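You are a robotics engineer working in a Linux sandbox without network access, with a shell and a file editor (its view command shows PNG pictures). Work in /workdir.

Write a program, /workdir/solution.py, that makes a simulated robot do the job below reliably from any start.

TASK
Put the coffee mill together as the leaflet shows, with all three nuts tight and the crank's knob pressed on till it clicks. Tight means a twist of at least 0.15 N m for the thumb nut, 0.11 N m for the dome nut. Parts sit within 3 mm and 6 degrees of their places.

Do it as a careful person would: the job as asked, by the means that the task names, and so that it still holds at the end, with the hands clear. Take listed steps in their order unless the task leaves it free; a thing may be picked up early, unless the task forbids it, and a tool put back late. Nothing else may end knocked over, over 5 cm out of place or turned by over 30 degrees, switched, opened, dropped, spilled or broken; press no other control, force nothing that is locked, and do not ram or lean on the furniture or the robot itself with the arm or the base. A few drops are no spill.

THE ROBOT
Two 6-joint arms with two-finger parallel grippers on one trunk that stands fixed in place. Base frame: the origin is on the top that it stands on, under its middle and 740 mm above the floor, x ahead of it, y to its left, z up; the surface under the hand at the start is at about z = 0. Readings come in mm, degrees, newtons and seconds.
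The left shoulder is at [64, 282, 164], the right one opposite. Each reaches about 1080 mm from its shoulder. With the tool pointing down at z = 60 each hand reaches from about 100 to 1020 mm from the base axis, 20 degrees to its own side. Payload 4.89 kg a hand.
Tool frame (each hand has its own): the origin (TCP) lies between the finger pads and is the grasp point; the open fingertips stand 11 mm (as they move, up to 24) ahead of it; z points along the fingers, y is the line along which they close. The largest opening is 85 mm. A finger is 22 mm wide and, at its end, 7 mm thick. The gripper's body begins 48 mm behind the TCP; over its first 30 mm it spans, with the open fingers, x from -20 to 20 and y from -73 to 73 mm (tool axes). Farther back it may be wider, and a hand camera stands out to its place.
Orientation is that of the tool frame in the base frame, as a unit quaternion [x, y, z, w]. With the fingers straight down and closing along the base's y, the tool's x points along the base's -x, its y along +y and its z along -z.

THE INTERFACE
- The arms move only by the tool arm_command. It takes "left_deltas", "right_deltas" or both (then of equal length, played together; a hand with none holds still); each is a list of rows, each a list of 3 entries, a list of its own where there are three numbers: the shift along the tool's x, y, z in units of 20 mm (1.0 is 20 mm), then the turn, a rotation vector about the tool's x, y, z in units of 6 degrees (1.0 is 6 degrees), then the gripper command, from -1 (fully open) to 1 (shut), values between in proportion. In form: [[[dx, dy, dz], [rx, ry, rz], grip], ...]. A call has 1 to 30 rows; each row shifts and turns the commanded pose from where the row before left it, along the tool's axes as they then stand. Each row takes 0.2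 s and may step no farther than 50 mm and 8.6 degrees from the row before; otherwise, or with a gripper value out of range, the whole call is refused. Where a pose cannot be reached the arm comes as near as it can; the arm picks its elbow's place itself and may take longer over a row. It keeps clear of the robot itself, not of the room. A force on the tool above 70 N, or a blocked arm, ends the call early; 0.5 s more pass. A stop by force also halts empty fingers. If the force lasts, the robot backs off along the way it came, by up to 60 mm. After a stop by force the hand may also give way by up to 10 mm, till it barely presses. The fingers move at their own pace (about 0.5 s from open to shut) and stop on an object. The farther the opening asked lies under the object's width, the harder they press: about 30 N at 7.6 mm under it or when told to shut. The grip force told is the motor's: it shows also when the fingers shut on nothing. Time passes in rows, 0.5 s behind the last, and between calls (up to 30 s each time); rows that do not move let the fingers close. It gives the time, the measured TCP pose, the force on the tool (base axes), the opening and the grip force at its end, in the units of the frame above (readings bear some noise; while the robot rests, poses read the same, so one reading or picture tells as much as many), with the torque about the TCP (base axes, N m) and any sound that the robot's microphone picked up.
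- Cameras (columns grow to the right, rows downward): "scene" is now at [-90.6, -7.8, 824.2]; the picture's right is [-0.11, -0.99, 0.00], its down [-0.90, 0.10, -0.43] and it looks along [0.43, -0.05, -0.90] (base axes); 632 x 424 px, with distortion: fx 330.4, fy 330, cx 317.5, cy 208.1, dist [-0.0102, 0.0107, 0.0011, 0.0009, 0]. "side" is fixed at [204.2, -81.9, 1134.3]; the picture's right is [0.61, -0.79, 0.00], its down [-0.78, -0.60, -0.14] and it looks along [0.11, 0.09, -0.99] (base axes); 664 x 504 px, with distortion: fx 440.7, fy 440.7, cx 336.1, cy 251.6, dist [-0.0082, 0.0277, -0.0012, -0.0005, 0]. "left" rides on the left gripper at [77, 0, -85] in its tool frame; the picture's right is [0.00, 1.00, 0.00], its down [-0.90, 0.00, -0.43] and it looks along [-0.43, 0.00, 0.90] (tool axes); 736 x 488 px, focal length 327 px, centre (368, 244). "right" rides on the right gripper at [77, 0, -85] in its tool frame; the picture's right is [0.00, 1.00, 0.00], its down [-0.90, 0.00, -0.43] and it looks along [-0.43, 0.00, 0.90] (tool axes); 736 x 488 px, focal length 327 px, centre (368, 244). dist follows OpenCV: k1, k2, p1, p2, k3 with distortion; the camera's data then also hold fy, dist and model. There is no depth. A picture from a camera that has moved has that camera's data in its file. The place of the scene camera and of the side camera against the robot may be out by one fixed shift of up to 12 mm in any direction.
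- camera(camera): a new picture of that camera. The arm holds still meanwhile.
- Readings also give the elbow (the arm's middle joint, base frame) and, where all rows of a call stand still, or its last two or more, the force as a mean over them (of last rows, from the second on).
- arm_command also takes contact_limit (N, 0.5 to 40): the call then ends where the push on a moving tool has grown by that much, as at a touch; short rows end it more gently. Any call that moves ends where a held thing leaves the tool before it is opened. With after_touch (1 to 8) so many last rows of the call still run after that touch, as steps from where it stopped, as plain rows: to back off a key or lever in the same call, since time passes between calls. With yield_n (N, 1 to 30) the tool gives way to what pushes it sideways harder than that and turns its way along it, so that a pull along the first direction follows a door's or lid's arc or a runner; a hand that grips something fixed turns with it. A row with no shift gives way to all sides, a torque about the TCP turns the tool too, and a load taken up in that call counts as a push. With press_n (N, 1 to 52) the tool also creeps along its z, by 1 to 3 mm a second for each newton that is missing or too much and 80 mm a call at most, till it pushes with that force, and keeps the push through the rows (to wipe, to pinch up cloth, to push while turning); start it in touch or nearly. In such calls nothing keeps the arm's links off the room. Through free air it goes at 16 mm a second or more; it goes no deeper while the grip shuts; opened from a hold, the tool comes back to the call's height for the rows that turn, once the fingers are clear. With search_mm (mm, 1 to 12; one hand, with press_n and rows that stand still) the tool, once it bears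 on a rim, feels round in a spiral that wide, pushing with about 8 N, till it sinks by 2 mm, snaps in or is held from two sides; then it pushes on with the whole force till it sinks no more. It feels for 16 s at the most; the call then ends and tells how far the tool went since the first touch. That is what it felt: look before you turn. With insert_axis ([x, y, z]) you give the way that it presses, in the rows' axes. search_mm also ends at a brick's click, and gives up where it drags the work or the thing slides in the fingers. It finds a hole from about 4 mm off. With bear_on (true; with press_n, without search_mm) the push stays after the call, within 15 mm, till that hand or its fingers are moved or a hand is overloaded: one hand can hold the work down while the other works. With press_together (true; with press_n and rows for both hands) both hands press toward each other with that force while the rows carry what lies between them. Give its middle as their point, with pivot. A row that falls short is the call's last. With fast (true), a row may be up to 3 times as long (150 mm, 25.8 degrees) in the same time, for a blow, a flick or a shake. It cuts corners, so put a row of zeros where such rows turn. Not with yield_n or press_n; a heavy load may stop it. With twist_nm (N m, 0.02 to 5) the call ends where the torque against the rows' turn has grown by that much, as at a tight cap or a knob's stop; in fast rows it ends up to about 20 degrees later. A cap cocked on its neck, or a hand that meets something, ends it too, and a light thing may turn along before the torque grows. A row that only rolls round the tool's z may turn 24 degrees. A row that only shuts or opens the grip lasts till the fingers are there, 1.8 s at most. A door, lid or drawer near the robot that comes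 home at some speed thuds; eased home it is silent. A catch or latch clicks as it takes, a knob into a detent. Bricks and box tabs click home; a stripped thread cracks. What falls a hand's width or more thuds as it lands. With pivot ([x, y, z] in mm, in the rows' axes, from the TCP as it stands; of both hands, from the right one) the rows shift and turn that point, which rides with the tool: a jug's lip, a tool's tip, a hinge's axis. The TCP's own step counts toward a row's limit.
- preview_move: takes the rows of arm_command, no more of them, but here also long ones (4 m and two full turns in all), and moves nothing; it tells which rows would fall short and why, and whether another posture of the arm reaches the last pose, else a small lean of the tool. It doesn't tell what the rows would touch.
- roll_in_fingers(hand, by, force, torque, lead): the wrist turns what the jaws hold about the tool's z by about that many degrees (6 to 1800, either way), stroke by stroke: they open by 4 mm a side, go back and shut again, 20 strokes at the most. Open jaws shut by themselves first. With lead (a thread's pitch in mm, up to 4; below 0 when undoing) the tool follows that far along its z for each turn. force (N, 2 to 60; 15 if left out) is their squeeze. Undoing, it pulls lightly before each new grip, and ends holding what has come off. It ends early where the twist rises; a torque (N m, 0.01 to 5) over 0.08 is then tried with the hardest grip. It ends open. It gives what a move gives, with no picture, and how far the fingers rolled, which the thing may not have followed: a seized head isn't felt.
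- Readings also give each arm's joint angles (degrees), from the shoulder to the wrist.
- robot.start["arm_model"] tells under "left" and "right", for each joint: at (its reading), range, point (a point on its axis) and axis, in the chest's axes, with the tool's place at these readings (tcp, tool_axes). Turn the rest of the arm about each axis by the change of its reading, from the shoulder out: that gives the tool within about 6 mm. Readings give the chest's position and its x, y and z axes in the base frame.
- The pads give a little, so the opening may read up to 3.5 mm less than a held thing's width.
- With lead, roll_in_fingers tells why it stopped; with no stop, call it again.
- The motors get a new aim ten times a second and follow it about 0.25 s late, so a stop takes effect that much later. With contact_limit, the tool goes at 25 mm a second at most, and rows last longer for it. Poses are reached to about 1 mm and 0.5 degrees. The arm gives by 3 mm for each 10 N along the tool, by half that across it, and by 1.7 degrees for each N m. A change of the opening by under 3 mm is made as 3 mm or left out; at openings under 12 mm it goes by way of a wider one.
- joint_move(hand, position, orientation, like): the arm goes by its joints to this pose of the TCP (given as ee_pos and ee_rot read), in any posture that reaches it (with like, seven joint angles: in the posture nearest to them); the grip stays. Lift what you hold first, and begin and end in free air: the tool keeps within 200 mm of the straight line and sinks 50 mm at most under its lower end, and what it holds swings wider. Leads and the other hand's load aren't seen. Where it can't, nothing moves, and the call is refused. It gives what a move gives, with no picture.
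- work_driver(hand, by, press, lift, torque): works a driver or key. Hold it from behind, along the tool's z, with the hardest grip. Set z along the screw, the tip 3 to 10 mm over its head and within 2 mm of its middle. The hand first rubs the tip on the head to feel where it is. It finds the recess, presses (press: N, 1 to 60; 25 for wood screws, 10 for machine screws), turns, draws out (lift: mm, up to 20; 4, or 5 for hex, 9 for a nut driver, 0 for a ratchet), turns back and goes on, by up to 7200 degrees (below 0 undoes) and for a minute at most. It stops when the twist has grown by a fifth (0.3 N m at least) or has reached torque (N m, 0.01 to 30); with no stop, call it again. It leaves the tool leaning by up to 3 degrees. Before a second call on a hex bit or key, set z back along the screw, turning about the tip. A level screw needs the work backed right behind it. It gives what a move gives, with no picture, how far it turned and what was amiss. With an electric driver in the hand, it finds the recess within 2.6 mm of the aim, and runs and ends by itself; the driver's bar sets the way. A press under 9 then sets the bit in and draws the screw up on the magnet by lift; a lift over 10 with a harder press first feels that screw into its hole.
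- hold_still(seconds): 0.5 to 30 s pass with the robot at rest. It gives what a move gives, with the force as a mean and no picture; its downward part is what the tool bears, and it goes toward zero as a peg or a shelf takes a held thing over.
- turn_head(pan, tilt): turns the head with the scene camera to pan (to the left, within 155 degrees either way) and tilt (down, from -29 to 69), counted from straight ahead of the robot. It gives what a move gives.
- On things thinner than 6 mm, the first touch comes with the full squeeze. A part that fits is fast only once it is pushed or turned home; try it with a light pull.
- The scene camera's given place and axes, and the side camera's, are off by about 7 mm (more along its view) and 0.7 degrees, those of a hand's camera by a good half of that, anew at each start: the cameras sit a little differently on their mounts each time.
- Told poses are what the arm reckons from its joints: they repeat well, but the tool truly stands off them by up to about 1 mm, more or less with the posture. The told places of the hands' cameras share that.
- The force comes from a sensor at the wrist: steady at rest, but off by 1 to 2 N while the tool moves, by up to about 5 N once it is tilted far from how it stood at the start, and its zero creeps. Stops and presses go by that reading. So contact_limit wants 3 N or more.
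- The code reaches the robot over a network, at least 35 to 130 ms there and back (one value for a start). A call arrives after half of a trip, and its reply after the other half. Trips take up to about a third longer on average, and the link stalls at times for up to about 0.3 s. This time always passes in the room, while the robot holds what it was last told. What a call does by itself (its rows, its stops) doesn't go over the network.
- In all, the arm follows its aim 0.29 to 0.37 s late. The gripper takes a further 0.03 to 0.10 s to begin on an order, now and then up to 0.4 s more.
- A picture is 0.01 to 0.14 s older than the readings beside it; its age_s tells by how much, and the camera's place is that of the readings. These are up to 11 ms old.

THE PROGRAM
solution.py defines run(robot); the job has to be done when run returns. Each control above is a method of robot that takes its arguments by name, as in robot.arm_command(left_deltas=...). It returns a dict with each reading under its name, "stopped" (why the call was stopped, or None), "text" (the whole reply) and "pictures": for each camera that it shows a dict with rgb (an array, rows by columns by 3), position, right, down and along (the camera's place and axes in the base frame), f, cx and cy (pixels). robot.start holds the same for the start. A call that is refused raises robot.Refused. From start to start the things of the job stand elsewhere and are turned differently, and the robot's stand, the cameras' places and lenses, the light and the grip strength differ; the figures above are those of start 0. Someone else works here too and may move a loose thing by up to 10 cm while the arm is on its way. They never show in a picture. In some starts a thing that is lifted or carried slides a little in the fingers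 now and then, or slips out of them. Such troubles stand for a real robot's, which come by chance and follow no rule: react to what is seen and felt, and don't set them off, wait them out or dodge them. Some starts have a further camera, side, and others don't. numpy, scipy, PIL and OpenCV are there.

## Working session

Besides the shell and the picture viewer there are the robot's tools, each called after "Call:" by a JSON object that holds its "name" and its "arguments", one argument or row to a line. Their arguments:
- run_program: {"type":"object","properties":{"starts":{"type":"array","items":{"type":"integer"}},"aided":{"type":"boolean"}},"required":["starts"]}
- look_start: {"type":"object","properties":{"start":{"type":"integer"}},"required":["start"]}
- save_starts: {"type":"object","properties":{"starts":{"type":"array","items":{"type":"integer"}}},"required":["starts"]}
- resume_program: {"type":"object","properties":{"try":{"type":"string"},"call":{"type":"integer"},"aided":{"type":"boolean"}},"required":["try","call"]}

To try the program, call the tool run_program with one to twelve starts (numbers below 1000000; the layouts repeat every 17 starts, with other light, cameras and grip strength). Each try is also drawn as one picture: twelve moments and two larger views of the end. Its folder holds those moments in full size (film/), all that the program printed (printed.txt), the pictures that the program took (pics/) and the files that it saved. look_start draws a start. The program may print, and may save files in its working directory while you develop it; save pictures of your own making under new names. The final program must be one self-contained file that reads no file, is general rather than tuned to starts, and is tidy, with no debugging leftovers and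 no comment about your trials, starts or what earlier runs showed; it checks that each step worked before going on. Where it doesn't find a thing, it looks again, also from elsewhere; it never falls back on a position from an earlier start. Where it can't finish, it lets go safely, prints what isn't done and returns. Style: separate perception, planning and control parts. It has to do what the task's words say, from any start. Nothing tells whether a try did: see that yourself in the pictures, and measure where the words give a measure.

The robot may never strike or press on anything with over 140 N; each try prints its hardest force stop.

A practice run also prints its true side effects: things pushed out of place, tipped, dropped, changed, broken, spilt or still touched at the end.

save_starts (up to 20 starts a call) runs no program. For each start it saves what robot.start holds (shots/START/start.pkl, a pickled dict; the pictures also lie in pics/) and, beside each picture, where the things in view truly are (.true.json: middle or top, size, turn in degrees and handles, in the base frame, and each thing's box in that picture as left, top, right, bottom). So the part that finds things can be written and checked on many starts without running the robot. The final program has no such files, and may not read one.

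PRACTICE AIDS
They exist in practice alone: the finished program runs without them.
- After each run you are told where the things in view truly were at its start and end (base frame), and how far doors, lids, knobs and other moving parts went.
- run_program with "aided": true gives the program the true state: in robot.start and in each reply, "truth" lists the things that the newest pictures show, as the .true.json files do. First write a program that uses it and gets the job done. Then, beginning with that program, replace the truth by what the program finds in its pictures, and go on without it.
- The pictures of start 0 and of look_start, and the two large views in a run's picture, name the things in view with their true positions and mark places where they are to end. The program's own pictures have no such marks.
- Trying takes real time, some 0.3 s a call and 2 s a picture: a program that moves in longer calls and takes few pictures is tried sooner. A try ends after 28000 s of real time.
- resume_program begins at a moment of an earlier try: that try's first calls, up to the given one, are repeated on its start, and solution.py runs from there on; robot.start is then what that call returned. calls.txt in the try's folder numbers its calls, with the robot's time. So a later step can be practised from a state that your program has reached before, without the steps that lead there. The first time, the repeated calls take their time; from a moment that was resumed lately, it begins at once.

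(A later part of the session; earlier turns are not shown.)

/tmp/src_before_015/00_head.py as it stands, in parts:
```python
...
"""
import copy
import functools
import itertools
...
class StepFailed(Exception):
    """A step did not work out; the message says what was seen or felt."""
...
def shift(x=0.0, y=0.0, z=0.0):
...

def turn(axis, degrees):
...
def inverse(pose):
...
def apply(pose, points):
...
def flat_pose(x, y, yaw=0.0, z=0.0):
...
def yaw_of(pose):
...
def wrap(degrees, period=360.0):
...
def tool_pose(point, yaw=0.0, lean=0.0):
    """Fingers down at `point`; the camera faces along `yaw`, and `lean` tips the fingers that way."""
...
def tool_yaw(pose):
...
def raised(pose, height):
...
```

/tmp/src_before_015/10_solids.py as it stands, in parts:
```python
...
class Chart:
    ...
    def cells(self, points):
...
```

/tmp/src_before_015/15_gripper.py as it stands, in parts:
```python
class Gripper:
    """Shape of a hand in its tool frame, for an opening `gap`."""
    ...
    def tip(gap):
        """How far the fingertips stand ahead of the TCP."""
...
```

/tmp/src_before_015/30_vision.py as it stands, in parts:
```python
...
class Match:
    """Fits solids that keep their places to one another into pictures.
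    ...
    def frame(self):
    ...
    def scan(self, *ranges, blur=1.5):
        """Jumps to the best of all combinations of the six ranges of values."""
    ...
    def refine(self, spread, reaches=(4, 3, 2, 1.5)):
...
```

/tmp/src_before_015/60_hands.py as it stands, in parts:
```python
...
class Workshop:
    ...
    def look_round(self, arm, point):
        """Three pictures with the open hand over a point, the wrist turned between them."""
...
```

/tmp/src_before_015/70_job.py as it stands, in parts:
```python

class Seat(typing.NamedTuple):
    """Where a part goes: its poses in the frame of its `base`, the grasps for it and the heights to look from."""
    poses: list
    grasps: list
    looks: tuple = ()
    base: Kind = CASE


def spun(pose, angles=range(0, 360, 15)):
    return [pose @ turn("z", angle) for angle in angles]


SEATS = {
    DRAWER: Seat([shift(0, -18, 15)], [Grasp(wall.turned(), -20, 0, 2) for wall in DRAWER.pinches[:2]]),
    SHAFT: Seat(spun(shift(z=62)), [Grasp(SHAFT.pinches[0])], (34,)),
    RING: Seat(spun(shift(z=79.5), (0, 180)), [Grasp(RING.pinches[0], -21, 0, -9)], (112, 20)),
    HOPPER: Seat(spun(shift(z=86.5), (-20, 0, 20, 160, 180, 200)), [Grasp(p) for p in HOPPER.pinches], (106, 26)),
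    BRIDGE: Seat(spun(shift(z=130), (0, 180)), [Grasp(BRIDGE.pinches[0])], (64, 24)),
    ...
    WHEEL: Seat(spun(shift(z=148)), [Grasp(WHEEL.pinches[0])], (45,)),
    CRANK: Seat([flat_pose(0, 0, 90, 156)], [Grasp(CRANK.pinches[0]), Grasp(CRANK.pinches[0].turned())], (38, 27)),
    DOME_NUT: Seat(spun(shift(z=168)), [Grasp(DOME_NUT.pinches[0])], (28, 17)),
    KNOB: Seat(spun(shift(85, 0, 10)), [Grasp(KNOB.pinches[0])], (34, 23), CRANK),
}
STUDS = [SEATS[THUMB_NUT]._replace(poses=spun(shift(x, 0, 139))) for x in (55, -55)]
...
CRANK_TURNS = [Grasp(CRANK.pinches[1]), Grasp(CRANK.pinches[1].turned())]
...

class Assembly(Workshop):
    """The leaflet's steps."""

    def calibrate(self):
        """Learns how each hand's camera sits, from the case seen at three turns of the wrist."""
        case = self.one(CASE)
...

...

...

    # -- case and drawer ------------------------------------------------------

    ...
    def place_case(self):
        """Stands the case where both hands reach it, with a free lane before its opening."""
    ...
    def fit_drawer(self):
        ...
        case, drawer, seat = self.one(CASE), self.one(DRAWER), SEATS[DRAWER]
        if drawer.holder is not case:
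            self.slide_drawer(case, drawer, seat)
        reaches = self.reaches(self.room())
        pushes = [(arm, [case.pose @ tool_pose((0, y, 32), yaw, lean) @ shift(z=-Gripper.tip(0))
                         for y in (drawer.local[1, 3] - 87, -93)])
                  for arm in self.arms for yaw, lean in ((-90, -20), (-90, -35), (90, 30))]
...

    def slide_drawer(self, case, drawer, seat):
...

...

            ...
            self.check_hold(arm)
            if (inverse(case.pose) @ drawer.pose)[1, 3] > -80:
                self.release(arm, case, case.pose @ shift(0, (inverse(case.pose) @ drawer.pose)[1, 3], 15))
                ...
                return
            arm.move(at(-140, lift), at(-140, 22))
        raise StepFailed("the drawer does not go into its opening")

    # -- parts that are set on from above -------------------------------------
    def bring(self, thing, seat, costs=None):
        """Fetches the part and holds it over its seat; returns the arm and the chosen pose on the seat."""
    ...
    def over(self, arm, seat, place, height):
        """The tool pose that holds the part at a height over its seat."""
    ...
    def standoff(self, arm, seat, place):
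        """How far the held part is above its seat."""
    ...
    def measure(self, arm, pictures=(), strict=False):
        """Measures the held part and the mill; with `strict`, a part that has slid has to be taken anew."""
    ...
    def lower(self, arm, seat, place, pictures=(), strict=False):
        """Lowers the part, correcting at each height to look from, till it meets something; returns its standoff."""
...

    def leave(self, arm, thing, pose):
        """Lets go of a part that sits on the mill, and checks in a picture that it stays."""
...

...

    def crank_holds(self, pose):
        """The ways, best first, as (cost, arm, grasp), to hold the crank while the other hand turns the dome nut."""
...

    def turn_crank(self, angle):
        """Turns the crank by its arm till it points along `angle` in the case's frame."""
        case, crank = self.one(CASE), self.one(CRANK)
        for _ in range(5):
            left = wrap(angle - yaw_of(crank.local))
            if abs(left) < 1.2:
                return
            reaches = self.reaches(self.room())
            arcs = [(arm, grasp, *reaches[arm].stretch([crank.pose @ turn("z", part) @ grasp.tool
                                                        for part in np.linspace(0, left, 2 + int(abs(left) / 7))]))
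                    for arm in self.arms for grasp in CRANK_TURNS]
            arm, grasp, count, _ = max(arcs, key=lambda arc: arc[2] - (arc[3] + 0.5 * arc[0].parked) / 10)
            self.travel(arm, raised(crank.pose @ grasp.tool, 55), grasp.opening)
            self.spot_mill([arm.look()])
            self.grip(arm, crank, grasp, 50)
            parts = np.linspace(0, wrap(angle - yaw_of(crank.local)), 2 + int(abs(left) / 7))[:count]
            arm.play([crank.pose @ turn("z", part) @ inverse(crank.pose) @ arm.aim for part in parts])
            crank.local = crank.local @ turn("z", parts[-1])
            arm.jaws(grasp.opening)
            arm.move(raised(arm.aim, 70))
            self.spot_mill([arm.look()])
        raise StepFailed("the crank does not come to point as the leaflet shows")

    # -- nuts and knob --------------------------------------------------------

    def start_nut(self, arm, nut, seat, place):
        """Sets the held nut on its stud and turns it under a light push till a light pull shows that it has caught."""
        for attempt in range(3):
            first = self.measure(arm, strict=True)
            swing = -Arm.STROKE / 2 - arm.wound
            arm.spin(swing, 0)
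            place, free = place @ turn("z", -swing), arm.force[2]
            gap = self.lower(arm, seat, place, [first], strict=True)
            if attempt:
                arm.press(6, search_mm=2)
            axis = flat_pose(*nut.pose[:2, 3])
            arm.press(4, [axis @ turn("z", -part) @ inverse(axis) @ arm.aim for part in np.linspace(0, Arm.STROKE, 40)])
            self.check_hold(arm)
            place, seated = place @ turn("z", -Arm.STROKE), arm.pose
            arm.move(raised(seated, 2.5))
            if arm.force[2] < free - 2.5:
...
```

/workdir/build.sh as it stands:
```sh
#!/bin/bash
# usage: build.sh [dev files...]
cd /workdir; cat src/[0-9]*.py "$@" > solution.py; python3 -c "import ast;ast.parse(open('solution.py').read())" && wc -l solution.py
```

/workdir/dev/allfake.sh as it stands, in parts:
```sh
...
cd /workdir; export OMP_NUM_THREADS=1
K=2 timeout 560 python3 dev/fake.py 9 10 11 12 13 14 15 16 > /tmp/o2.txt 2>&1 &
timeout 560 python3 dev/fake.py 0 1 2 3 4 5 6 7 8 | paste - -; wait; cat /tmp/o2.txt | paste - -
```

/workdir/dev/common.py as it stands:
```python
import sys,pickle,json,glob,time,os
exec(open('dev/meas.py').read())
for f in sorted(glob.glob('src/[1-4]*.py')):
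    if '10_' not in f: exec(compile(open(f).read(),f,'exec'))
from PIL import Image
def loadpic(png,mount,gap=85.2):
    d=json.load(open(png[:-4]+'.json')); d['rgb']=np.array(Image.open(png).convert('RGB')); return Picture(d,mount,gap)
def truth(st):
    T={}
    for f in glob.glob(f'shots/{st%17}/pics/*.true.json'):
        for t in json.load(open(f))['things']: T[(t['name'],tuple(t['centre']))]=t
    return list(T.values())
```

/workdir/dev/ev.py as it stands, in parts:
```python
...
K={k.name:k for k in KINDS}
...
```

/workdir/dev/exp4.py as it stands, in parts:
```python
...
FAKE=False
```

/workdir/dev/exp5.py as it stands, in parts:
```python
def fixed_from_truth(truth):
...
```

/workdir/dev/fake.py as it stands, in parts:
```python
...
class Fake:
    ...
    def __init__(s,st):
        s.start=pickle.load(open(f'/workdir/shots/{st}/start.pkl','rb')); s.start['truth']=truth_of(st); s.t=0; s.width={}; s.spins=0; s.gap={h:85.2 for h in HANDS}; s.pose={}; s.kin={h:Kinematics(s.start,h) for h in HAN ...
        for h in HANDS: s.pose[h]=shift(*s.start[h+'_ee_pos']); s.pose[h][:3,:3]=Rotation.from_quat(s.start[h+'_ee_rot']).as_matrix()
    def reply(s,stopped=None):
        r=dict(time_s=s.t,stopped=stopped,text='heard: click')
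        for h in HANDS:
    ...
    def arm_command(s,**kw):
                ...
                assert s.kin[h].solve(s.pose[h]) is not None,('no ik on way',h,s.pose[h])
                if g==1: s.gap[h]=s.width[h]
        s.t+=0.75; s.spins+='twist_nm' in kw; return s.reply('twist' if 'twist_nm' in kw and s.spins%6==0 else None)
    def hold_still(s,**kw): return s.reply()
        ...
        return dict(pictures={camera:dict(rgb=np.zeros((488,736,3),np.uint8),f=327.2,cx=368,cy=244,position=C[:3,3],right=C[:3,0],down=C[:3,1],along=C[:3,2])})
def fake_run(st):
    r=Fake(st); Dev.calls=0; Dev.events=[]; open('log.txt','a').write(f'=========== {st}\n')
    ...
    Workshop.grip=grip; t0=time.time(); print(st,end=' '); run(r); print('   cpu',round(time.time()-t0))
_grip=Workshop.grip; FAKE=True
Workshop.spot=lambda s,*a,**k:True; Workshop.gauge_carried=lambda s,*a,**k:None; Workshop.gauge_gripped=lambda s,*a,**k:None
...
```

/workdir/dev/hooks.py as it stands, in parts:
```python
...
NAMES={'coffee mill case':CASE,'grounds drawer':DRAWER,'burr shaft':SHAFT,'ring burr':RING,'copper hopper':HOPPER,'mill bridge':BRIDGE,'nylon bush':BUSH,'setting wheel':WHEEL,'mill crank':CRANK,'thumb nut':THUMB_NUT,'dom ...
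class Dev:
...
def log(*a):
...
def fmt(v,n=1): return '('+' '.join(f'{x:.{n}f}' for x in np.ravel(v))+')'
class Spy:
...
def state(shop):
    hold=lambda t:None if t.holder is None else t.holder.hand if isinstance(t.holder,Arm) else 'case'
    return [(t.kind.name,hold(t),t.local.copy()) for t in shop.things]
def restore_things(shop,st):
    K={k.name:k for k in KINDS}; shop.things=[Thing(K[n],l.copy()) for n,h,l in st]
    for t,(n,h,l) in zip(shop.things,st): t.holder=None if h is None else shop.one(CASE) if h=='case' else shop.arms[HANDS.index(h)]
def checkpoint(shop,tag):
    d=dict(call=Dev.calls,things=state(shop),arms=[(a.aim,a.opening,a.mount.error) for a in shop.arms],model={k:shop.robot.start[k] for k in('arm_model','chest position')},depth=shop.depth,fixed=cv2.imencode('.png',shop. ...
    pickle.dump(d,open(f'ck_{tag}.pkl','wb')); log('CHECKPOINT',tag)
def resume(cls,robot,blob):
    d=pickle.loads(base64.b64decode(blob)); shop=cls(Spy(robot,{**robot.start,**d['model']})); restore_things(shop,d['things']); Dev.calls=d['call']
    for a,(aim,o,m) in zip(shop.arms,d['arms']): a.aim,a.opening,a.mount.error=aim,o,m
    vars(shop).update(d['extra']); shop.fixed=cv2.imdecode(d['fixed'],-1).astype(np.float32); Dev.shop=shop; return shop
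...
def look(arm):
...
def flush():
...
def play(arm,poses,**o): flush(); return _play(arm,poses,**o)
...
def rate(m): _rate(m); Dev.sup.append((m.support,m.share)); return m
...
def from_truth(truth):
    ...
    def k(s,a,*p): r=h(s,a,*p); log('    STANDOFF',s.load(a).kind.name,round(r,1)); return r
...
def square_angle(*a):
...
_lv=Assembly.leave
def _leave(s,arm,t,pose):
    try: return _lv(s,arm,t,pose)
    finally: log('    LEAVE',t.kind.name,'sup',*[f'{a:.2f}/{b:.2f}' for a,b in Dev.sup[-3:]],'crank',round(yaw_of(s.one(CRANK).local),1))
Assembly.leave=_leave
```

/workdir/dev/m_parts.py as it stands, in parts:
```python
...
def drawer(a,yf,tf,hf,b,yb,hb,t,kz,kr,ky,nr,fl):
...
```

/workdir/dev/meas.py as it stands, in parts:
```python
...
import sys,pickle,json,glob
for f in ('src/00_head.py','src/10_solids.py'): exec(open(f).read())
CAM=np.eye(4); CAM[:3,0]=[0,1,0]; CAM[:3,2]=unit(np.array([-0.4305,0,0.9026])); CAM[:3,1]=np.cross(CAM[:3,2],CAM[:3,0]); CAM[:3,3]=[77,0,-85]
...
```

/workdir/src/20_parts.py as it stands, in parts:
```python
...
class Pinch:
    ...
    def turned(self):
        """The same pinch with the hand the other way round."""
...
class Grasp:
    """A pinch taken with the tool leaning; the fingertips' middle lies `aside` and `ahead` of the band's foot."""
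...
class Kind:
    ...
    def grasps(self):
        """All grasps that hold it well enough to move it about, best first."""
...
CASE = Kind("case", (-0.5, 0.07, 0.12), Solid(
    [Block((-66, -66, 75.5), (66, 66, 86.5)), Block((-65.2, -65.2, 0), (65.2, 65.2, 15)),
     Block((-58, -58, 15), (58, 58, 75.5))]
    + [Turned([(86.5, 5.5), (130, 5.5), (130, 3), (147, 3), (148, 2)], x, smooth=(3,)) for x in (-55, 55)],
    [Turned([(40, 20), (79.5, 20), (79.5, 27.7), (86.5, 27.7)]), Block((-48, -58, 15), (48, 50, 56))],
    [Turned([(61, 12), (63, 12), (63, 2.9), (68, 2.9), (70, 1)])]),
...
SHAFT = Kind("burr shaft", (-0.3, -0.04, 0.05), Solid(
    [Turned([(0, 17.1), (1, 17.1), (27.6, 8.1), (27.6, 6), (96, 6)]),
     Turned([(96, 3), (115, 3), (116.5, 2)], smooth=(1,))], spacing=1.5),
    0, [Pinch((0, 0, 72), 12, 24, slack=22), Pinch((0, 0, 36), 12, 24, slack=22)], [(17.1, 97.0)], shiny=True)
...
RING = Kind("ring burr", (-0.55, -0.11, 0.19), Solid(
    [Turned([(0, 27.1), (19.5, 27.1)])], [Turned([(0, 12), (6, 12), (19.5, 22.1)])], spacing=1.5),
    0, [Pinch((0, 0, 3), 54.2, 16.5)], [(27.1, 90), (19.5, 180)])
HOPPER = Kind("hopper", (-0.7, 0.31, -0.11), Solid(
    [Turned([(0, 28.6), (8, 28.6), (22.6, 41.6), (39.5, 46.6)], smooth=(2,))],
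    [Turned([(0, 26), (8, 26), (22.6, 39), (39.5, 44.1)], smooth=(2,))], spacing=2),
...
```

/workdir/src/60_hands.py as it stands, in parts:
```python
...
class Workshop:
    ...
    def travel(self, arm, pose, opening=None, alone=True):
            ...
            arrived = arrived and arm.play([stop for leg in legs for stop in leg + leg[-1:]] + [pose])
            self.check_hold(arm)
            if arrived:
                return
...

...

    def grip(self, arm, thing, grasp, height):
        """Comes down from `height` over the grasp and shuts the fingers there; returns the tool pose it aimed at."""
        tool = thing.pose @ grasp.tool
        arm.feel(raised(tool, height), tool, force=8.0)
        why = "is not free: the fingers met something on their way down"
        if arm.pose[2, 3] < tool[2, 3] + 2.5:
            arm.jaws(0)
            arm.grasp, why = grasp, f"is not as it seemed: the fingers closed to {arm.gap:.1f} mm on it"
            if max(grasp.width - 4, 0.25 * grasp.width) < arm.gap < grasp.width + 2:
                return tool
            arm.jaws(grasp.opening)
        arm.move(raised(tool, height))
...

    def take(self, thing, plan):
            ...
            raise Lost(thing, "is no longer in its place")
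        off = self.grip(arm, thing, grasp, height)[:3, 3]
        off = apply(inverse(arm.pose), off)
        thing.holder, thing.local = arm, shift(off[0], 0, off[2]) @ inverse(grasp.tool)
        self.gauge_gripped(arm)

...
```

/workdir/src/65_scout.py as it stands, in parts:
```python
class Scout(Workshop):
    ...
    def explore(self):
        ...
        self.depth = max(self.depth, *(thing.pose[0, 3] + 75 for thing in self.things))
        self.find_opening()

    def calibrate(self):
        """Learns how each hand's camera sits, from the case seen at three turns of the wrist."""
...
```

```bash
cd /workdir && python3 - <<'E'
def sub(path, old, new):
    s=open(path).read(); assert s.count(old)==1,(path,old,s.count(old)); open(path,'w').write(s.replace(old,new))
def cut(path, a, b, new):
    s=open(path).read(); i=s.index(a); j=s.index(b,i) if b else len(s); open(path,'w').write(s[:i]+new+s[j:])
J='src/70_job.py'; H='src/60_hands.py'
sub('src/00_head.py','import copy\n','import contextlib\nimport copy\n')
sub('src/65_scout.py','''        self.find_opening()

    def calibrate''','''
    def calibrate''')
sub(H,'''    def grip(self, arm, thing, grasp, height):
        """Comes down from `height` over the grasp and shuts the fingers there; returns the tool pose it aimed at."""
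        tool = thing.pose @ grasp.tool
''','''    def grip(self, arm, thing, grasp, tool, height):
        """Comes down from `height` over the pose `tool` and shuts the fingers on the thing there."""
''')
sub(H,'''grasp.width + 2:
                return tool
''','''grasp.width + 2:
                return
''')
sub(H,'''        off = self.grip(arm, thing, grasp, height)[:3, 3]
        off = apply(inverse(arm.pose), off)
''','''        tool = thing.pose @ grasp.tool
        self.grip(arm, thing, grasp, tool, height)
        off = apply(inverse(arm.pose), tool[:3, 3])
''')
cut(J,'class Seat(','def spun(','''class Seat(typing.NamedTuple):
    """Where a part goes: its poses in the frame of its `base`, the grasps for it and the heights to look from.

    Let go, the part may stand `proud` of its seat until it is pressed home, or `sag` until it is clamped.
    """
    poses: list
    grasps: list
    looks: tuple = ()
    base: Kind = CASE
    proud: float = 0.0
    sag: np.ndarray = np.eye(4)


''')
sub(J,'''    CRANK: Seat([flat_pose(0, 0, 90, 156)], [Grasp(CRANK.pinches[0]), Grasp(CRANK.pinches[0].turned())], (38, 27)),
    DOME_NUT: Seat(spun(shift(z=168)), [Grasp(DOME_NUT.pinches[0])], (28, 17)),
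    KNOB: Seat(spun(shift(85, 0, 10)), [Grasp(KNOB.pinches[0])], (34, 23), CRANK),
''','''    CRANK: Seat([flat_pose(0, 0, 90, 158)], [Grasp(CRANK.pinches[0]), Grasp(CRANK.pinches[0].turned())], (36, 25),
                sag=shift(z=0.5) @ turn("y", 6.5)),
    DOME_NUT: Seat(spun(shift(z=170)), [Grasp(DOME_NUT.pinches[0])], (26, 15)),
    KNOB: Seat(spun(shift(85, 0, 10)), [Grasp(KNOB.pinches[0])], (34, 23), CRANK, proud=2.5),
''')
cut(J,'class Assembly(','    # -- case and drawer','''class Assembly(Scout):
    """The leaflet's steps."""

    def spot_mill(self, pictures, within=4):
        """Measures where the mill stands and, once the crank is on, which way that points."""
        case, crank = self.one(CASE), self.one(CRANK)
        if not (self.spot(case, pictures, within) or self.spot(case, pictures, 14)):
            raise Lost(case, "is no longer in its place")
        if crank.holder is case:
            group = self.group(crank)
            match = Match([(part.kind.solid, part.pose) for part in group], case.pose, pictures, self.scenery(group))
            spread = (0.3, 0.3, 1.0, 0, 0, 2)
            known = copy.copy(match).refine(spread).rate()
            match.scan(0, 0, 0, 0, 0, np.arange(-180, 180, 1.5)).refine(spread).rate()
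            match = match if match.support > known.support + 0.12 else known
            crank.local = turn("z", yaw_of(inverse(case.pose) @ match.frame)) @ crank.local

    def inspect(self):
        """Measures the mill from above."""
        place = self.one(CASE).pose[:2, 3]
        arm = self.go_to_any([(tool_pose((*place, 250), yaw, lean), abs(lean) / 10)
                              for yaw in range(0, 360, 15) for lean in (0, 20, -20, 40)])
        if arm is None:
            raise StepFailed("no hand can get over the mill")
        self.spot_mill([arm.look()], 8)

''')
sub(J,'''        if drawer.holder is not case:
            self.slide_drawer(case, drawer, seat)
''','''        if drawer.holder is not case:
            self.find_opening()
            self.place_case()
            self.slide_drawer(case, drawer, seat)
''')
sub(J,'''            self.check_hold(arm)
            if (inverse(case.pose) @ drawer.pose)[1, 3] > -80:''','''            if (inverse(case.pose) @ drawer.pose)[1, 3] > -80:''')
sub(J,'''            arm.move(at(-140, lift), at(-140, 22))
''','''            arm.move(at(-140, lift), at(-140, 22))
            self.check_hold(arm)
''')
cut(J,'    def leave(','    def crank_holds(','''    def leave(self, arm, thing, seat, place):
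        """Lets go of a part that sits on the mill, and checks in a picture that it stays."""
        thing.holder, thing.local = self.one(seat.base), place @ seat.sag
        arm.jaws(arm.grasp.opening)
        arm.move(raised(arm.aim, 60))
        picture = arm.look()
        self.spot_mill([picture])
        match = Match([(thing.kind.solid, thing.pose)], thing.pose, [picture], self.scenery([thing]))
        if match.scan(*[np.arange(-2, 2.1, 1.0)] * 2, 0, 0, 0, 0).rate().support < 0.15 and match.share > 0.2:
            raise Lost(thing, "has not stayed in its place")

    def fit(self, kind, seat=None, costs=None):
        """Sets a part on its seat; where it hangs up, feels round for the way down, and else tries anew."""
        thing, seat = self.one(kind), seat or SEATS[kind]
        if thing.holder is not None:
            return
        arm, place = self.bring(thing, seat, costs)
        for attempt, swing in enumerate((0, 0, 15, -15) if kind is CRANK else (0, 0, 0)):
            aim = place @ turn("z", swing)
            gap = self.lower(arm, seat, aim)
            if gap > 2.5 + seat.proud:
                arm.press(10, search_mm=2 + min(attempt, 2))
                gap = self.standoff(arm, seat, aim)
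            if gap < 2.5 + seat.proud + attempt / 2:
                return self.leave(arm, thing, seat, aim)
            arm.move(raised(arm.aim, max(0, seat.looks[0] - gap)))
        raise StepFailed(f"the {kind.name} stays {gap:.0f} mm above its seat")

    def fit_crank(self):
        """Sets the crank on the shaft's square, pointing sideways so that a hand can hold it later."""
        case, seat = self.one(CASE), SEATS[CRANK]
        if self.one(CRANK).holder is case:
            return
        pictures = self.look_round(min(self.arms, key=lambda arm: arm.parked), (*case.pose[:2, 3], 190))
        self.spot_mill(pictures)
        angle = square_angle(case.pose @ SEATS[SHAFT].poses[0], pictures, self.scenery())
        poses = spun(seat.poses[0], angle + np.arange(0, 360, 90))
        costs = [0.0 if self.crank_holds(case.pose @ pose) else 3.0 for pose in poses]
        self.fit(CRANK, seat._replace(poses=poses), costs)

    def level_crank(self, swing=0.0):
        """The pose of the fitted crank if it is lifted level and swung on by some degrees."""
        return self.one(CASE).pose @ flat_pose(0, 0, yaw_of(self.one(CRANK).local) + swing, SEATS[CRANK].poses[0][2, 3])

''')
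cut(J,'    def turn_crank(',None,'''    def turn_crank(self, angle):
        """Turns the crank by its arm till it points along `angle` in the case's frame."""
        crank = self.one(CRANK)

        def swings():
            left = wrap(angle - yaw_of(crank.local))
            return np.linspace(0, left, 2 + int(abs(left) / 7))

        for _ in range(5):
            if abs(swings()[-1]) < 1.2:
                return
            reaches = self.reaches(self.room())
            arcs = [(arm, grasp, *reaches[arm].stretch([self.level_crank(swing) @ grasp.tool for swing in swings()]))
                    for arm in self.arms for grasp in CRANK_TURNS]
            arm, grasp, count, _ = max(arcs, key=lambda arc: arc[2] - (arc[3] + 0.5 * arc[0].parked) / 10)
            if count < 2:
                break
            self.travel(arm, raised(crank.pose @ grasp.tool, 55), grasp.opening)
            self.spot_mill([arm.look()])
            self.grip(arm, crank, grasp, crank.pose @ grasp.tool, 50)
            hold, steps = inverse(crank.pose) @ arm.aim, swings()[:count]
            arm.play([self.level_crank(swing) @ hold for swing in steps])
            crank.local = turn("z", steps[-1]) @ crank.local
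            arm.jaws(grasp.opening)
            arm.move(raised(arm.aim, 70))
            self.spot_mill([arm.look()])
        raise StepFailed("the crank does not come to point as the leaflet shows")

    # -- nuts and knob --------------------------------------------------------

    def start_nut(self, arm, nut, seat, place):
        """Sets the held nut on its stud and turns it under a light push till a light pull shows that it has caught."""
        for attempt in range(3):
            first = self.measure(arm, strict=True)
            swing = -Arm.STROKE / 2 - arm.wound
            arm.spin(swing, 0)
            place, free = place @ turn("z", -swing), arm.force[2]
            gap = self.lower(arm, seat, place, [first], strict=True)
            if attempt:
                arm.press(6, search_mm=2)
            axis = flat_pose(*nut.pose[:2, 3])
            arm.press(4, [axis @ turn("z", -part) @ inverse(axis) @ arm.aim for part in np.linspace(0, Arm.STROKE, 40)])
            self.check_hold(arm)
            place, seated = place @ turn("z", -Arm.STROKE), arm.pose
            arm.move(raised(seated, 4.2))
            if arm.force[2] < free - 3 or not arm.feel(raised(seated, max(8.0, seat.looks[0] - gap)), step=2.0):
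                arm.move(seated)
                return nut.hand_to(self.one(CASE))
        raise StepFailed(f"the {nut.kind.name} does not catch on its thread")

    def return_to_nut(self, arm, nut, seat):
        """Brings the open fingers round a nut that has caught on its stud."""
        def at():
            return flat_pose(*nut.pose[:2, 3], 90 * arm.kinematics.side, nut.pose[2, 3]) @ seat.grasps[0].tool

        self.travel(arm, raised(at(), 40), seat.grasps[0].opening, alone=False)
        self.spot_mill([arm.look()])
        arm.feel(raised(at(), 35), at(), force=8.0)

    def tighten(self, arm, nut, seat, torque):
        """Runs down a nut that the fingers are at, in long strokes while it turns freely, and tightens it."""
        grasp = arm.grasp = seat.grasps[0]

        def centred():
            return nut.pose @ turn("z", tool_yaw(arm.aim) - tool_yaw(nut.pose)) @ grasp.tool

        for _ in range(10):
            nut.local = flat_pose(*nut.local[:2, 3], z=nut.local[2, 3])
            arm.spin(-Arm.STROKE / 2 - arm.wound, grasp.width + 10, centred())
            free = arm.spin(Arm.STROKE, 0, twist_nm=0.06)
            if arm.gap < grasp.width - 6:
                raise Lost(nut, "has come off its stud")
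            nut.local[2, 3] = max(seat.poses[0][2, 3], nut.local[2, 3] - (arm.wound + Arm.STROKE / 2) / 360)
            if not free:
                break
        arm.spin(-75 - arm.wound, grasp.width + 10, centred())
        for _ in range(4):
            arm.roll(1800, force=15, torque=torque, lead=1.0)
            if "torque asked" in arm.text:
                nut.local = seat.poses[0]
                arm.jaws(grasp.opening)
                arm.move(raised(arm.aim, 60))
                return
        raise StepFailed(f"the {nut.kind.name} does not come tight")

    def fit_thumb_nut(self, seat):
        stud = self.one(CASE).pose @ seat.poses[0]
        nuts = [(np.linalg.norm((stud - thing.pose)[:2, 3]), thing) for thing in self.things if thing.kind is THUMB_NUT]
        _, nut = min((pair for pair in nuts if pair[1].holder is None or pair[0] < 20), key=lambda pair: pair[0])
        if nut.holder is None:
            arm, place = self.bring(nut, seat)
            self.start_nut(arm, nut, seat, place)
        else:
            arm = min(self.arms, key=lambda arm: arm.parked)
            self.return_to_nut(arm, nut, seat)
        self.tighten(arm, nut, seat, 0.22)

    def fit_dome_nut(self):
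        """One hand keeps the crank from turning, loosely so that it can rise level; the other screws the nut on."""
        case, crank, nut, seat = self.one(CASE), self.one(CRANK), self.one(DOME_NUT), SEATS[DOME_NUT]
        if not self.crank_holds(self.level_crank()):
            swings = (swing for swing in sorted(range(-180, 180, 15), key=abs)
                      if all(self.crank_holds(self.level_crank(swing + play)) for play in (-4, 4)))
            self.turn_crank(yaw_of(crank.local) + next(swings, 0))
        holds = self.crank_holds(self.level_crank())
        if not holds:
            raise StepFailed("no hand can hold the crank")
        _, holder, grasp = holds[0]
        arm, place = self.other(holder), None
        if nut.holder is None:
            places = [(case.pose @ pose, 0.0) for pose in seat.poses]
            place = inverse(case.pose) @ self.fetch(nut, seat.grasps, places, [(0, 0, 100)], [arm]).goal
            self.travel(arm, self.over(arm, seat, place, 60))
            self.measure(arm, strict=True)
        self.travel(holder, raised(self.level_crank() @ grasp.tool, 45), grasp.opening)
        self.grip(holder, crank, grasp, self.level_crank() @ grasp.tool, 40)
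        holder.jaws(grasp.width + 3.5)
        if place is None:
            self.return_to_nut(arm, nut, seat)
        else:
            self.travel(arm, self.over(arm, seat, place, seat.looks[0]), alone=False)
            self.start_nut(arm, nut, seat, place)
        self.tighten(arm, nut, seat, 0.17)
        crank.hand_to(case, self.level_crank())
        holder.jaws(grasp.opening)
        self.travel(arm, arm.parking, alone=False)
        self.inspect()

    def fit_knob(self):
        """Sets the knob on the crank's pin and presses on its top with shut fingers, ever harder, till it clicks."""
        knob = self.one(KNOB)
        if knob.holder is None:
            for arm in self.arms:
                arm.sounds = []
            self.fit(KNOB)
        if any(arm.heard("snap", "click") for arm in self.arms):
            return

        def over_top(height, yaw):
            return tool_pose(apply(knob.pose, (0, 0, KNOB.solid.high[2] + Gripper.tip(0) + height)), yaw)

        arm = self.go_to_any([(over_top(25, yaw), 0.0) for yaw in range(0, 360, 15)], 0)
        if arm is None:
            raise StepFailed("no hand can get over the knob")
        self.spot_mill([arm.look()])
        if arm.feel(over_top(20, tool_yaw(arm.aim)), over_top(-10, tool_yaw(arm.aim)), force=4.0):
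            raise Lost(knob, "is not on the crank's pin")
        for force in (14, 24, 34, 44, 52, 52):
            arm.press(force, [arm.aim] * 5)
            if arm.heard("snap", "click"):
                break
        arm.move(raised(arm.aim, 50))
        if not arm.heard("snap", "click"):
            raise StepFailed("the knob does not click")
        self.spot_mill([arm.look()])

    # -- the whole job --------------------------------------------------------

    def steps(self):
        """The job as (name, action) pairs, in the leaflet's order."""
        def setting(*kinds):
            return [(f"fit the {kind.name}", functools.partial(self.fit, kind)) for kind in kinds]

        aligning = functools.partial(self.turn_crank, yaw_of(SEATS[CRANK].poses[0]))
        return [("find the parts", self.explore), ("put in the drawer", self.fit_drawer),
                *setting(SHAFT, RING, HOPPER, BRIDGE),
                ("tighten the first thumb nut", functools.partial(self.fit_thumb_nut, STUDS[0])),
                ("tighten the second thumb nut", functools.partial(self.fit_thumb_nut, STUDS[1])),
                *setting(BUSH, WHEEL), ("fit the crank", self.fit_crank), ("tighten the dome nut", self.fit_dome_nut),
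                ("turn the crank as the leaflet shows", aligning), ("press on the knob", self.fit_knob),
                ("check the crank's direction", aligning)]

    def persist(self, action, tries=7):
        """Runs a step till it works out, with a recovery after each failure."""
        for attempt in range(tries):
            try:
                if attempt:
                    self.recover()
                action()
                return self.choose_parking()
            except StepFailed as trouble:
                if attempt == tries - 1:
                    raise
                print(f"Trying again: {trouble}.")

    def withdraw(self):
        """Opens fingers that are shut on a fitted part; if both hands are at work, parks them, the upper first."""
        for arm in self.arms:
            if not self.load(arm) and arm.opening < arm.gap - 2:
                arm.jaws(arm.gap + 14)
        if not any(arm.parked for arm in self.arms):
            arm = min(self.arms, key=lambda arm: arm.aim[2, 2])
            self.travel(arm, arm.parking, alone=False)

    def recover(self):
        """Finds what has gone astray, measures the mill anew and empties the hands."""
        self.withdraw()
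        if len(self.things) == len(KINDS):
            for thing in self.things:
                if thing.astray:
                    self.find_again(thing)
            self.inspect()
            for arm in filter(self.load, self.arms):
                self.put_away(arm)

    def let_go(self):
        """Empties and parks both hands, as far as that can be done."""
        with contextlib.suppress(StepFailed):
            self.withdraw()
        for arm in sorted(self.arms, key=lambda arm: arm.parked):
            with contextlib.suppress(StepFailed):
                if self.load(arm):
                    self.put_away(arm)
            with contextlib.suppress(StepFailed):
                if self.load(arm):
                    arm.feel(raised(arm.aim, -arm.aim[2, 3]), force=4.0)
                    self.release(arm)
                if not arm.parked:
                    self.travel(arm, arm.parking, alone=False)


def run(robot):
    assembly = Assembly(robot)
    steps = assembly.steps()
    try:
        while steps:
            assembly.persist(steps[0][1])
            steps.pop(0)
        print("The coffee mill is put together.")
    except StepFailed as trouble:
        print(f"Stopped: {trouble}. Not done: " + "; ".join(name for name, _ in steps) + ".")
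    finally:
        assembly.let_go()
''')
E
cat > dev/exp7.py <<'E'
_Assembly=Assembly
class Assembly(_Assembly):
    ONLY=None
    def __init__(s,robot): super().__init__(robot if isinstance(robot,Spy) else Spy(robot)); Dev.shop=s
    def steps(s):
        def wrapped(name,f):
            def g():
                try: f()
                except StepFailed as e: log('TROUBLE',e); raise
                except Exception: log(traceback.format_exc()); raise
                flush(); checkpoint(s,name.split()[-1 if 'nut' not in name else 2]+('2' if 'check' in name or 'turn' in name else ''))
            return name,g
        return [wrapped(*p) for p in (s.ONLY(s) if s.ONLY else super().steps())]
    def recover(s):
        log('RECOVER')
        try: super().recover()
        except StepFailed as e: log('TROUBLE in recovery',e); raise
        except Exception: log(traceback.format_exc()); raise
    def let_go(s): super().let_go(); flush(); print('t',Dev.t,'calls',Dev.calls,'cpu',round(time.process_time()-Dev.cpu))
_find=Overview.find; _weigh=Overview.weigh
def find(o,kind,*a):
    Dev.w=[]; r=_find(o,kind,*a)
    mine=[w for w,p in Dev.w if p is r]; rest=[w for w,p in Dev.w if r is None or np.linalg.norm(apply(p,kind.solid.middle)-apply(r,kind.solid.middle))>25]
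    log('    FIND',kind.name,None if r is None else fmt(r[:3,3],0)+f' yaw {tool_yaw(r):.0f} up {r[2,2]:.1f}',fmt(mine,2),'next %.2f'%max(rest+[0]),len(Dev.w)); return r
def weigh(o,*a): r=_weigh(o,*a); Dev.w.append(r); return r
Overview.find=find; Overview.weigh=weigh
_lc=lintel_contrast
def lintel_contrast(p,pose): r=_lc(p,pose); log('    LINTEL yaw %.0f'%yaw_of(pose),'%.3f'%r); return r
E
python3 - <<'E'
s=open('/workdir/dev/hooks.py').read()
s=s.replace("def _leave(s,arm,t,pose):\n    try: return _lv(s,arm,t,pose)","def _leave(s,arm,t,*a):\n    try: return _lv(s,arm,t,*a)")
s=s.replace("t.holder.hand if isinstance(t.holder,Arm) else 'case'","t.holder.hand if isinstance(t.holder,Arm) else t.holder.kind.name")
s=s.replace("shop.one(CASE) if h=='case' else","shop.one(K[h]) if h in K else")
s=s.replace("arms=[(a.aim,a.opening,a.mount.error) for a in shop.arms]","arms=[(a.aim,a.opening,a.mount.error,a.parking) for a in shop.arms]").replace("for a,(aim,o,m) in zip(shop.arms,d['arms']): a.aim,a.opening,a.mount.error=aim,o,m","for a,(aim,o,m,pk) in zip(shop.arms,d['arms']): a.aim,a.opening,a.mount.error,a.parking=aim,o,m,pk")
s=s.replace("'crank',round(yaw_of(s.one(CRANK).local),1)","")
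open('/workdir/dev/hooks.py','w').write(s)
E
grep -n "hold=\|holder" dev/ev.py dev/evc.py dev/g_truth.py; cat dev/ev.py; ./build.sh dev/hooks.py dev/exp7.py
```

```text
# ev.py run start call[:kinds] ... -> v/e.png ; overlays of the program's belief after each look
exec(open('dev/common.py').read())
K={k.name:k for k in KINDS}
def load_events(run,st):
    D=f'runs/{run}_start{st}'; ev=pickle.load(open(D+'/events.pkl','rb'))
    files=sorted(f for f in glob.glob(D+'/pics/*.png') if not os.path.basename(f).startswith('000') and ('left' in f or 'right' in f))
    files=files[-len(ev):]
    for e,f in zip(ev,files): e['file']=f
    return {e['call']:e for e in ev}
def picture(e):
    m=Mount(); m.error=e['mount']; return loadpic(e['file'],m,e['gap'])
def placed(e,which='after'):
    st=e[which]; p=picture(e); tools=dict(zip(HANDS,e['tools'])); tools[e['hand']]=p.tool
    cs=[(h,l) for n,h,l in st if n=='case']; case=None if not cs else cs[0][1] if cs[0][0] is None else tools[cs[0][0]]@cs[0][1]
    return [(K[n],l if h is None else (case if h=='case' else tools[h])@l,h) for n,h,l in st]
def draw(p,items,scale=2,crop=None,color=(0,255,0),every=2):
    im=cv2.resize(p.rgb,None,fx=scale,fy=scale,interpolation=cv2.INTER_CUBIC)[...,::-1].copy()
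    for k,(S,P) in enumerate(items):
        s=Sighting(p,S,P,items[:k]+items[k+1:])
        if len(s.points):
            for u in ((p.pixels(apply(P,s.points))+0.5)*scale-0.5)[::every]: cv2.circle(im,(int(round(u[0])),int(round(u[1]))),1,color,-1)
    if crop: x,y,w,h=[int(c*scale) for c in crop]; im=im[y:y+h,x:x+w]
    return im
if __name__=='__main__':
    ims=[]; crop=eval(os.environ.get('CROP','None')); W,H=(736,488) if crop is None else (int(crop[2]*600/crop[3]),600) if len(sys.argv)<5 else (int(crop[2]*450/crop[3]),450)
    for a in sys.argv[1:]:
        run,st,c=a.split(':')[:3]; e=load_events(run,st)[int(c)]; p=picture(e)
        im=draw(p,[] if a.endswith(':n') else [(k.solid,P) for k,P,h in placed(e,'before' if a.endswith(':b') else 'after')],3 if crop else 2,crop)
        cv2.putText(im,a,(10,40),0,1.2,(0,255,255),2); ims.append(im)
    sheet(ims,min(len(ims),int(os.environ.get('COLS',2))),W,H,'v/e.png')
2353 solution.py
```

```bash
cd /workdir && python3 - <<'E'
s=open('dev/ev.py').read()
s=s.replace("    return [(K[n],l if h is None else (case if h=='case' else tools[h])@l,h) for n,h,l in st]","    tools['case']=case; tools.update({'crank':case@l for n,h,l in st if n=='crank' and h=='case'})\n    return [(K[n],l if h is None else tools[h]@l,h) for n,h,l in st]")
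open('dev/ev.py','w').write(s)
s=open('dev/fake.py').read()
a=s.index('def fake_run')
s=s[:a]+'''def fixed_from_truth(truth,things):
    mask=np.zeros(Room.CHART.shape,np.uint8); x,y=np.moveaxis(Room.CHART.places,-1,0)
    for t in truth:
        if t['name'] in NAMES or t['size'][0]>600 or t['size'][1]>600: continue
        P=flat_pose(*t['centre'][:2],t['yaw']); q=apply(inverse(P),np.dstack([Room.CHART.places,np.zeros(Room.CHART.shape)]))
        mask|=(abs(q[...,0])<t['size'][0]/2)&(abs(q[...,1])<t['size'][1]/2)
    mask|=(abs(y)>540)&(x>290)
    return 1.0-mask,np.ones(mask.shape)
def fake_run(st):
    global bare_share,lintel_contrast
    r=Fake(st); Dev.calls=0; Dev.events=[]; open('log.txt','a').write(f'=========== {st}\\n'); true=from_truth(r.start['truth']); rng=np.random.default_rng(st)
    def grip(s,arm,thing,grasp,*a): r.width[arm.hand]=grasp.width; return _grip(s,arm,thing,grasp,*a)
    def find(o,kind,known,rest,fitted=()):
        if len(Dev.shop.things)==13: return next(t.pose for t in Dev.shop.things if t.kind is kind and t not in known)
        return [t.pose for t in true if t.kind is kind][sum(t.kind is kind for t in known)]
    def spot(s,t,p,within=0): return not(within==12 and rng.random()<float(os.environ.get('LOST',0)))
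    def bare_share(p,things,chart):
        share,views=fixed_from_truth(r.start['truth'],things)
        for t in true[:]:
            if not any(k.kind is t.kind for k in things): share[chart.cells(apply(t.pose,t.kind.solid.skin))]=0
        return share,views
    lintel_contrast=lambda p,pose:log('   SIDE',round(yaw_of(pose))) or 0.3*(abs(wrap(yaw_of(pose)-yaw_of(Dev.shop.one(CASE).pose)))<90)
    Overview.find=find; Workshop.spot=spot; Workshop.grip=grip; t0=time.time(); print(st,end=' '); run(r); print('   cpu',round(time.time()-t0))
_grip=Workshop.grip; FAKE=True
Workshop.gauge_carried=lambda s,*a,**k:None; Workshop.gauge_gripped=lambda s,*a,**k:None
def _rate(m): m.support=m.share=0.7; return m
Match.scan=lambda m,*a,**k:m; Match.refine=lambda m,*a,**k:m; Match.rate=_rate
square_angle=lambda pose,*a:float(int(pose[0,3]*77)%90-45)
_st=Assembly.standoff; Assembly.standoff=lambda s,*a:_st(s,*a)+6
calibrate_on_fingers=lambda p:None; calibrate_on_solid=lambda p,s,pose,o:pose
checkpoint=lambda *a:None
_feel=Arm.feel
Arm.feel=lambda a,*p,**k:_feel(a,*p,**k) and not(a.opening==0 and a.gap==0 and k.get('force')==4.0)
if __name__=='__main__':
    D='/tmp/fk'+os.environ.get('K',''); os.makedirs(D,exist_ok=True); os.chdir(D); open('log.txt','w')
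    for st in (map(int,sys.argv[1:]) if sys.argv[1:] else range(17)): fake_run(st)
'''
s=s.replace("text='heard: click')","text='heard: snap' if s.snap else '')").replace("s.spins=0;","s.spins=0; s.snap=False;").replace("        s.t+=0.75; s.spins","        s.snap=kw.get('press_n',0)>20; s.t+=0.75; s.spins")
s=s.replace("if g==1: s.gap[h]=s.width[h]","if g==1 and s.width.get(h): s.gap[h]=s.width[h]\n                if g<1 and (1-g)*42.5>s.width.get(h,0)+15: s.width[h]=0")
s=s.replace("def grip(s,arm,thing,grasp,*a): r.width[arm.hand]=grasp.width; return _grip(s,arm,thing,grasp,*a)","def grip(s,arm,thing,grasp,*a): r.next=grasp.width; return _grip(s,arm,thing,grasp,*a)\n    def jaws(a,o):\n        if o==0: r.width[a.hand]=r.next\n        return _jaws(a,o)\n    Arm.jaws=jaws")
s=s.replace("_grip=Workshop.grip;","_grip=Workshop.grip; _jaws=Arm.jaws;")
open('dev/fake.py','w').write(s)
E
OMP_NUM_THREADS=1 timeout 500 python3 dev/fake.py 0 4 2>&1 | tail -30
```

```text
0 The coffee mill is put together.
t 851.3500000000319 calls 336 cpu 38
   cpu 38
4 The coffee mill is put together.
t 842.000000000032 calls 333 cpu 67
   cpu 29
```

```bash
cd /workdir && cat > dev/allfake.sh <<'E'
#!/bin/bash
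cd /workdir; export OMP_NUM_THREADS=1
K=2 timeout 570 python3 dev/fake.py 9 10 11 12 13 14 15 16 > /tmp/o2.txt 2>&1 &
timeout 570 python3 dev/fake.py 0 1 2 3 4 5 6 7 8 > /tmp/o1.txt 2>&1; wait; cat /tmp/o1.txt /tmp/o2.txt | sed 's/The coffee mill is put together./ok/' | tr '\n' ' ' | sed -E 's/   cpu [0-9]+ /&\n/g; s/(t [0-9]+)\.[0-9]+/\1/g'
E
dev/allfake.sh; cat /tmp/fk/log.txt /tmp/fk2/log.txt | grep -E "=====|SIDE" | awk '/=====/{printf "\n%s:",$2} /SIDE/{printf " %s",$NF}'
```

```text
0 ok t 851 calls 336 cpu 38    cpu 39 
1 ok t 812 calls 318 cpu 65    cpu 27 
2 ok t 811 calls 320 cpu 88    cpu 23 
3 ok t 772 calls 306 cpu 111    cpu 24 
4 ok t 842 calls 333 cpu 139    cpu 27 
5 ok t 815 calls 320 cpu 162    cpu 23 
6 ok t 769 calls 302 cpu 182    cpu 21 
7 ok t 921 calls 360 cpu 224    cpu 42 
8 ok t 833 calls 335 cpu 252    cpu 28 
9 ok t 817 calls 325 cpu 34    cpu 34 
10 ok t 803 calls 315 cpu 63    cpu 29 
11 ok t 848 calls 333 cpu 93    cpu 31 
12 ok t 787 calls 308 cpu 113    cpu 20 
13 ok t 777 calls 309 cpu 133    cpu 20 
14 ok t 813 calls 318 cpu 157    cpu 24 
15 ok t 842 calls 333 cpu 194    cpu 37 
16 ok t 812 calls 320 cpu 217    cpu 24 

0: -93 87
1: -97 83
2: -1 179
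3: -99 81
4: 112 -68
5: 57 -123
6: -75
7: -81 99
8: -38 142
9: 90 -90
10: -2 178
11: -90 90
12: -79
13: 92 -88
14: 6 -174
15: -94 86
16: 84 -96
```

```bash
cd /workdir
./build.sh dev/hooks.py dev/exp7.py
```

```text
2353 solution.py
```

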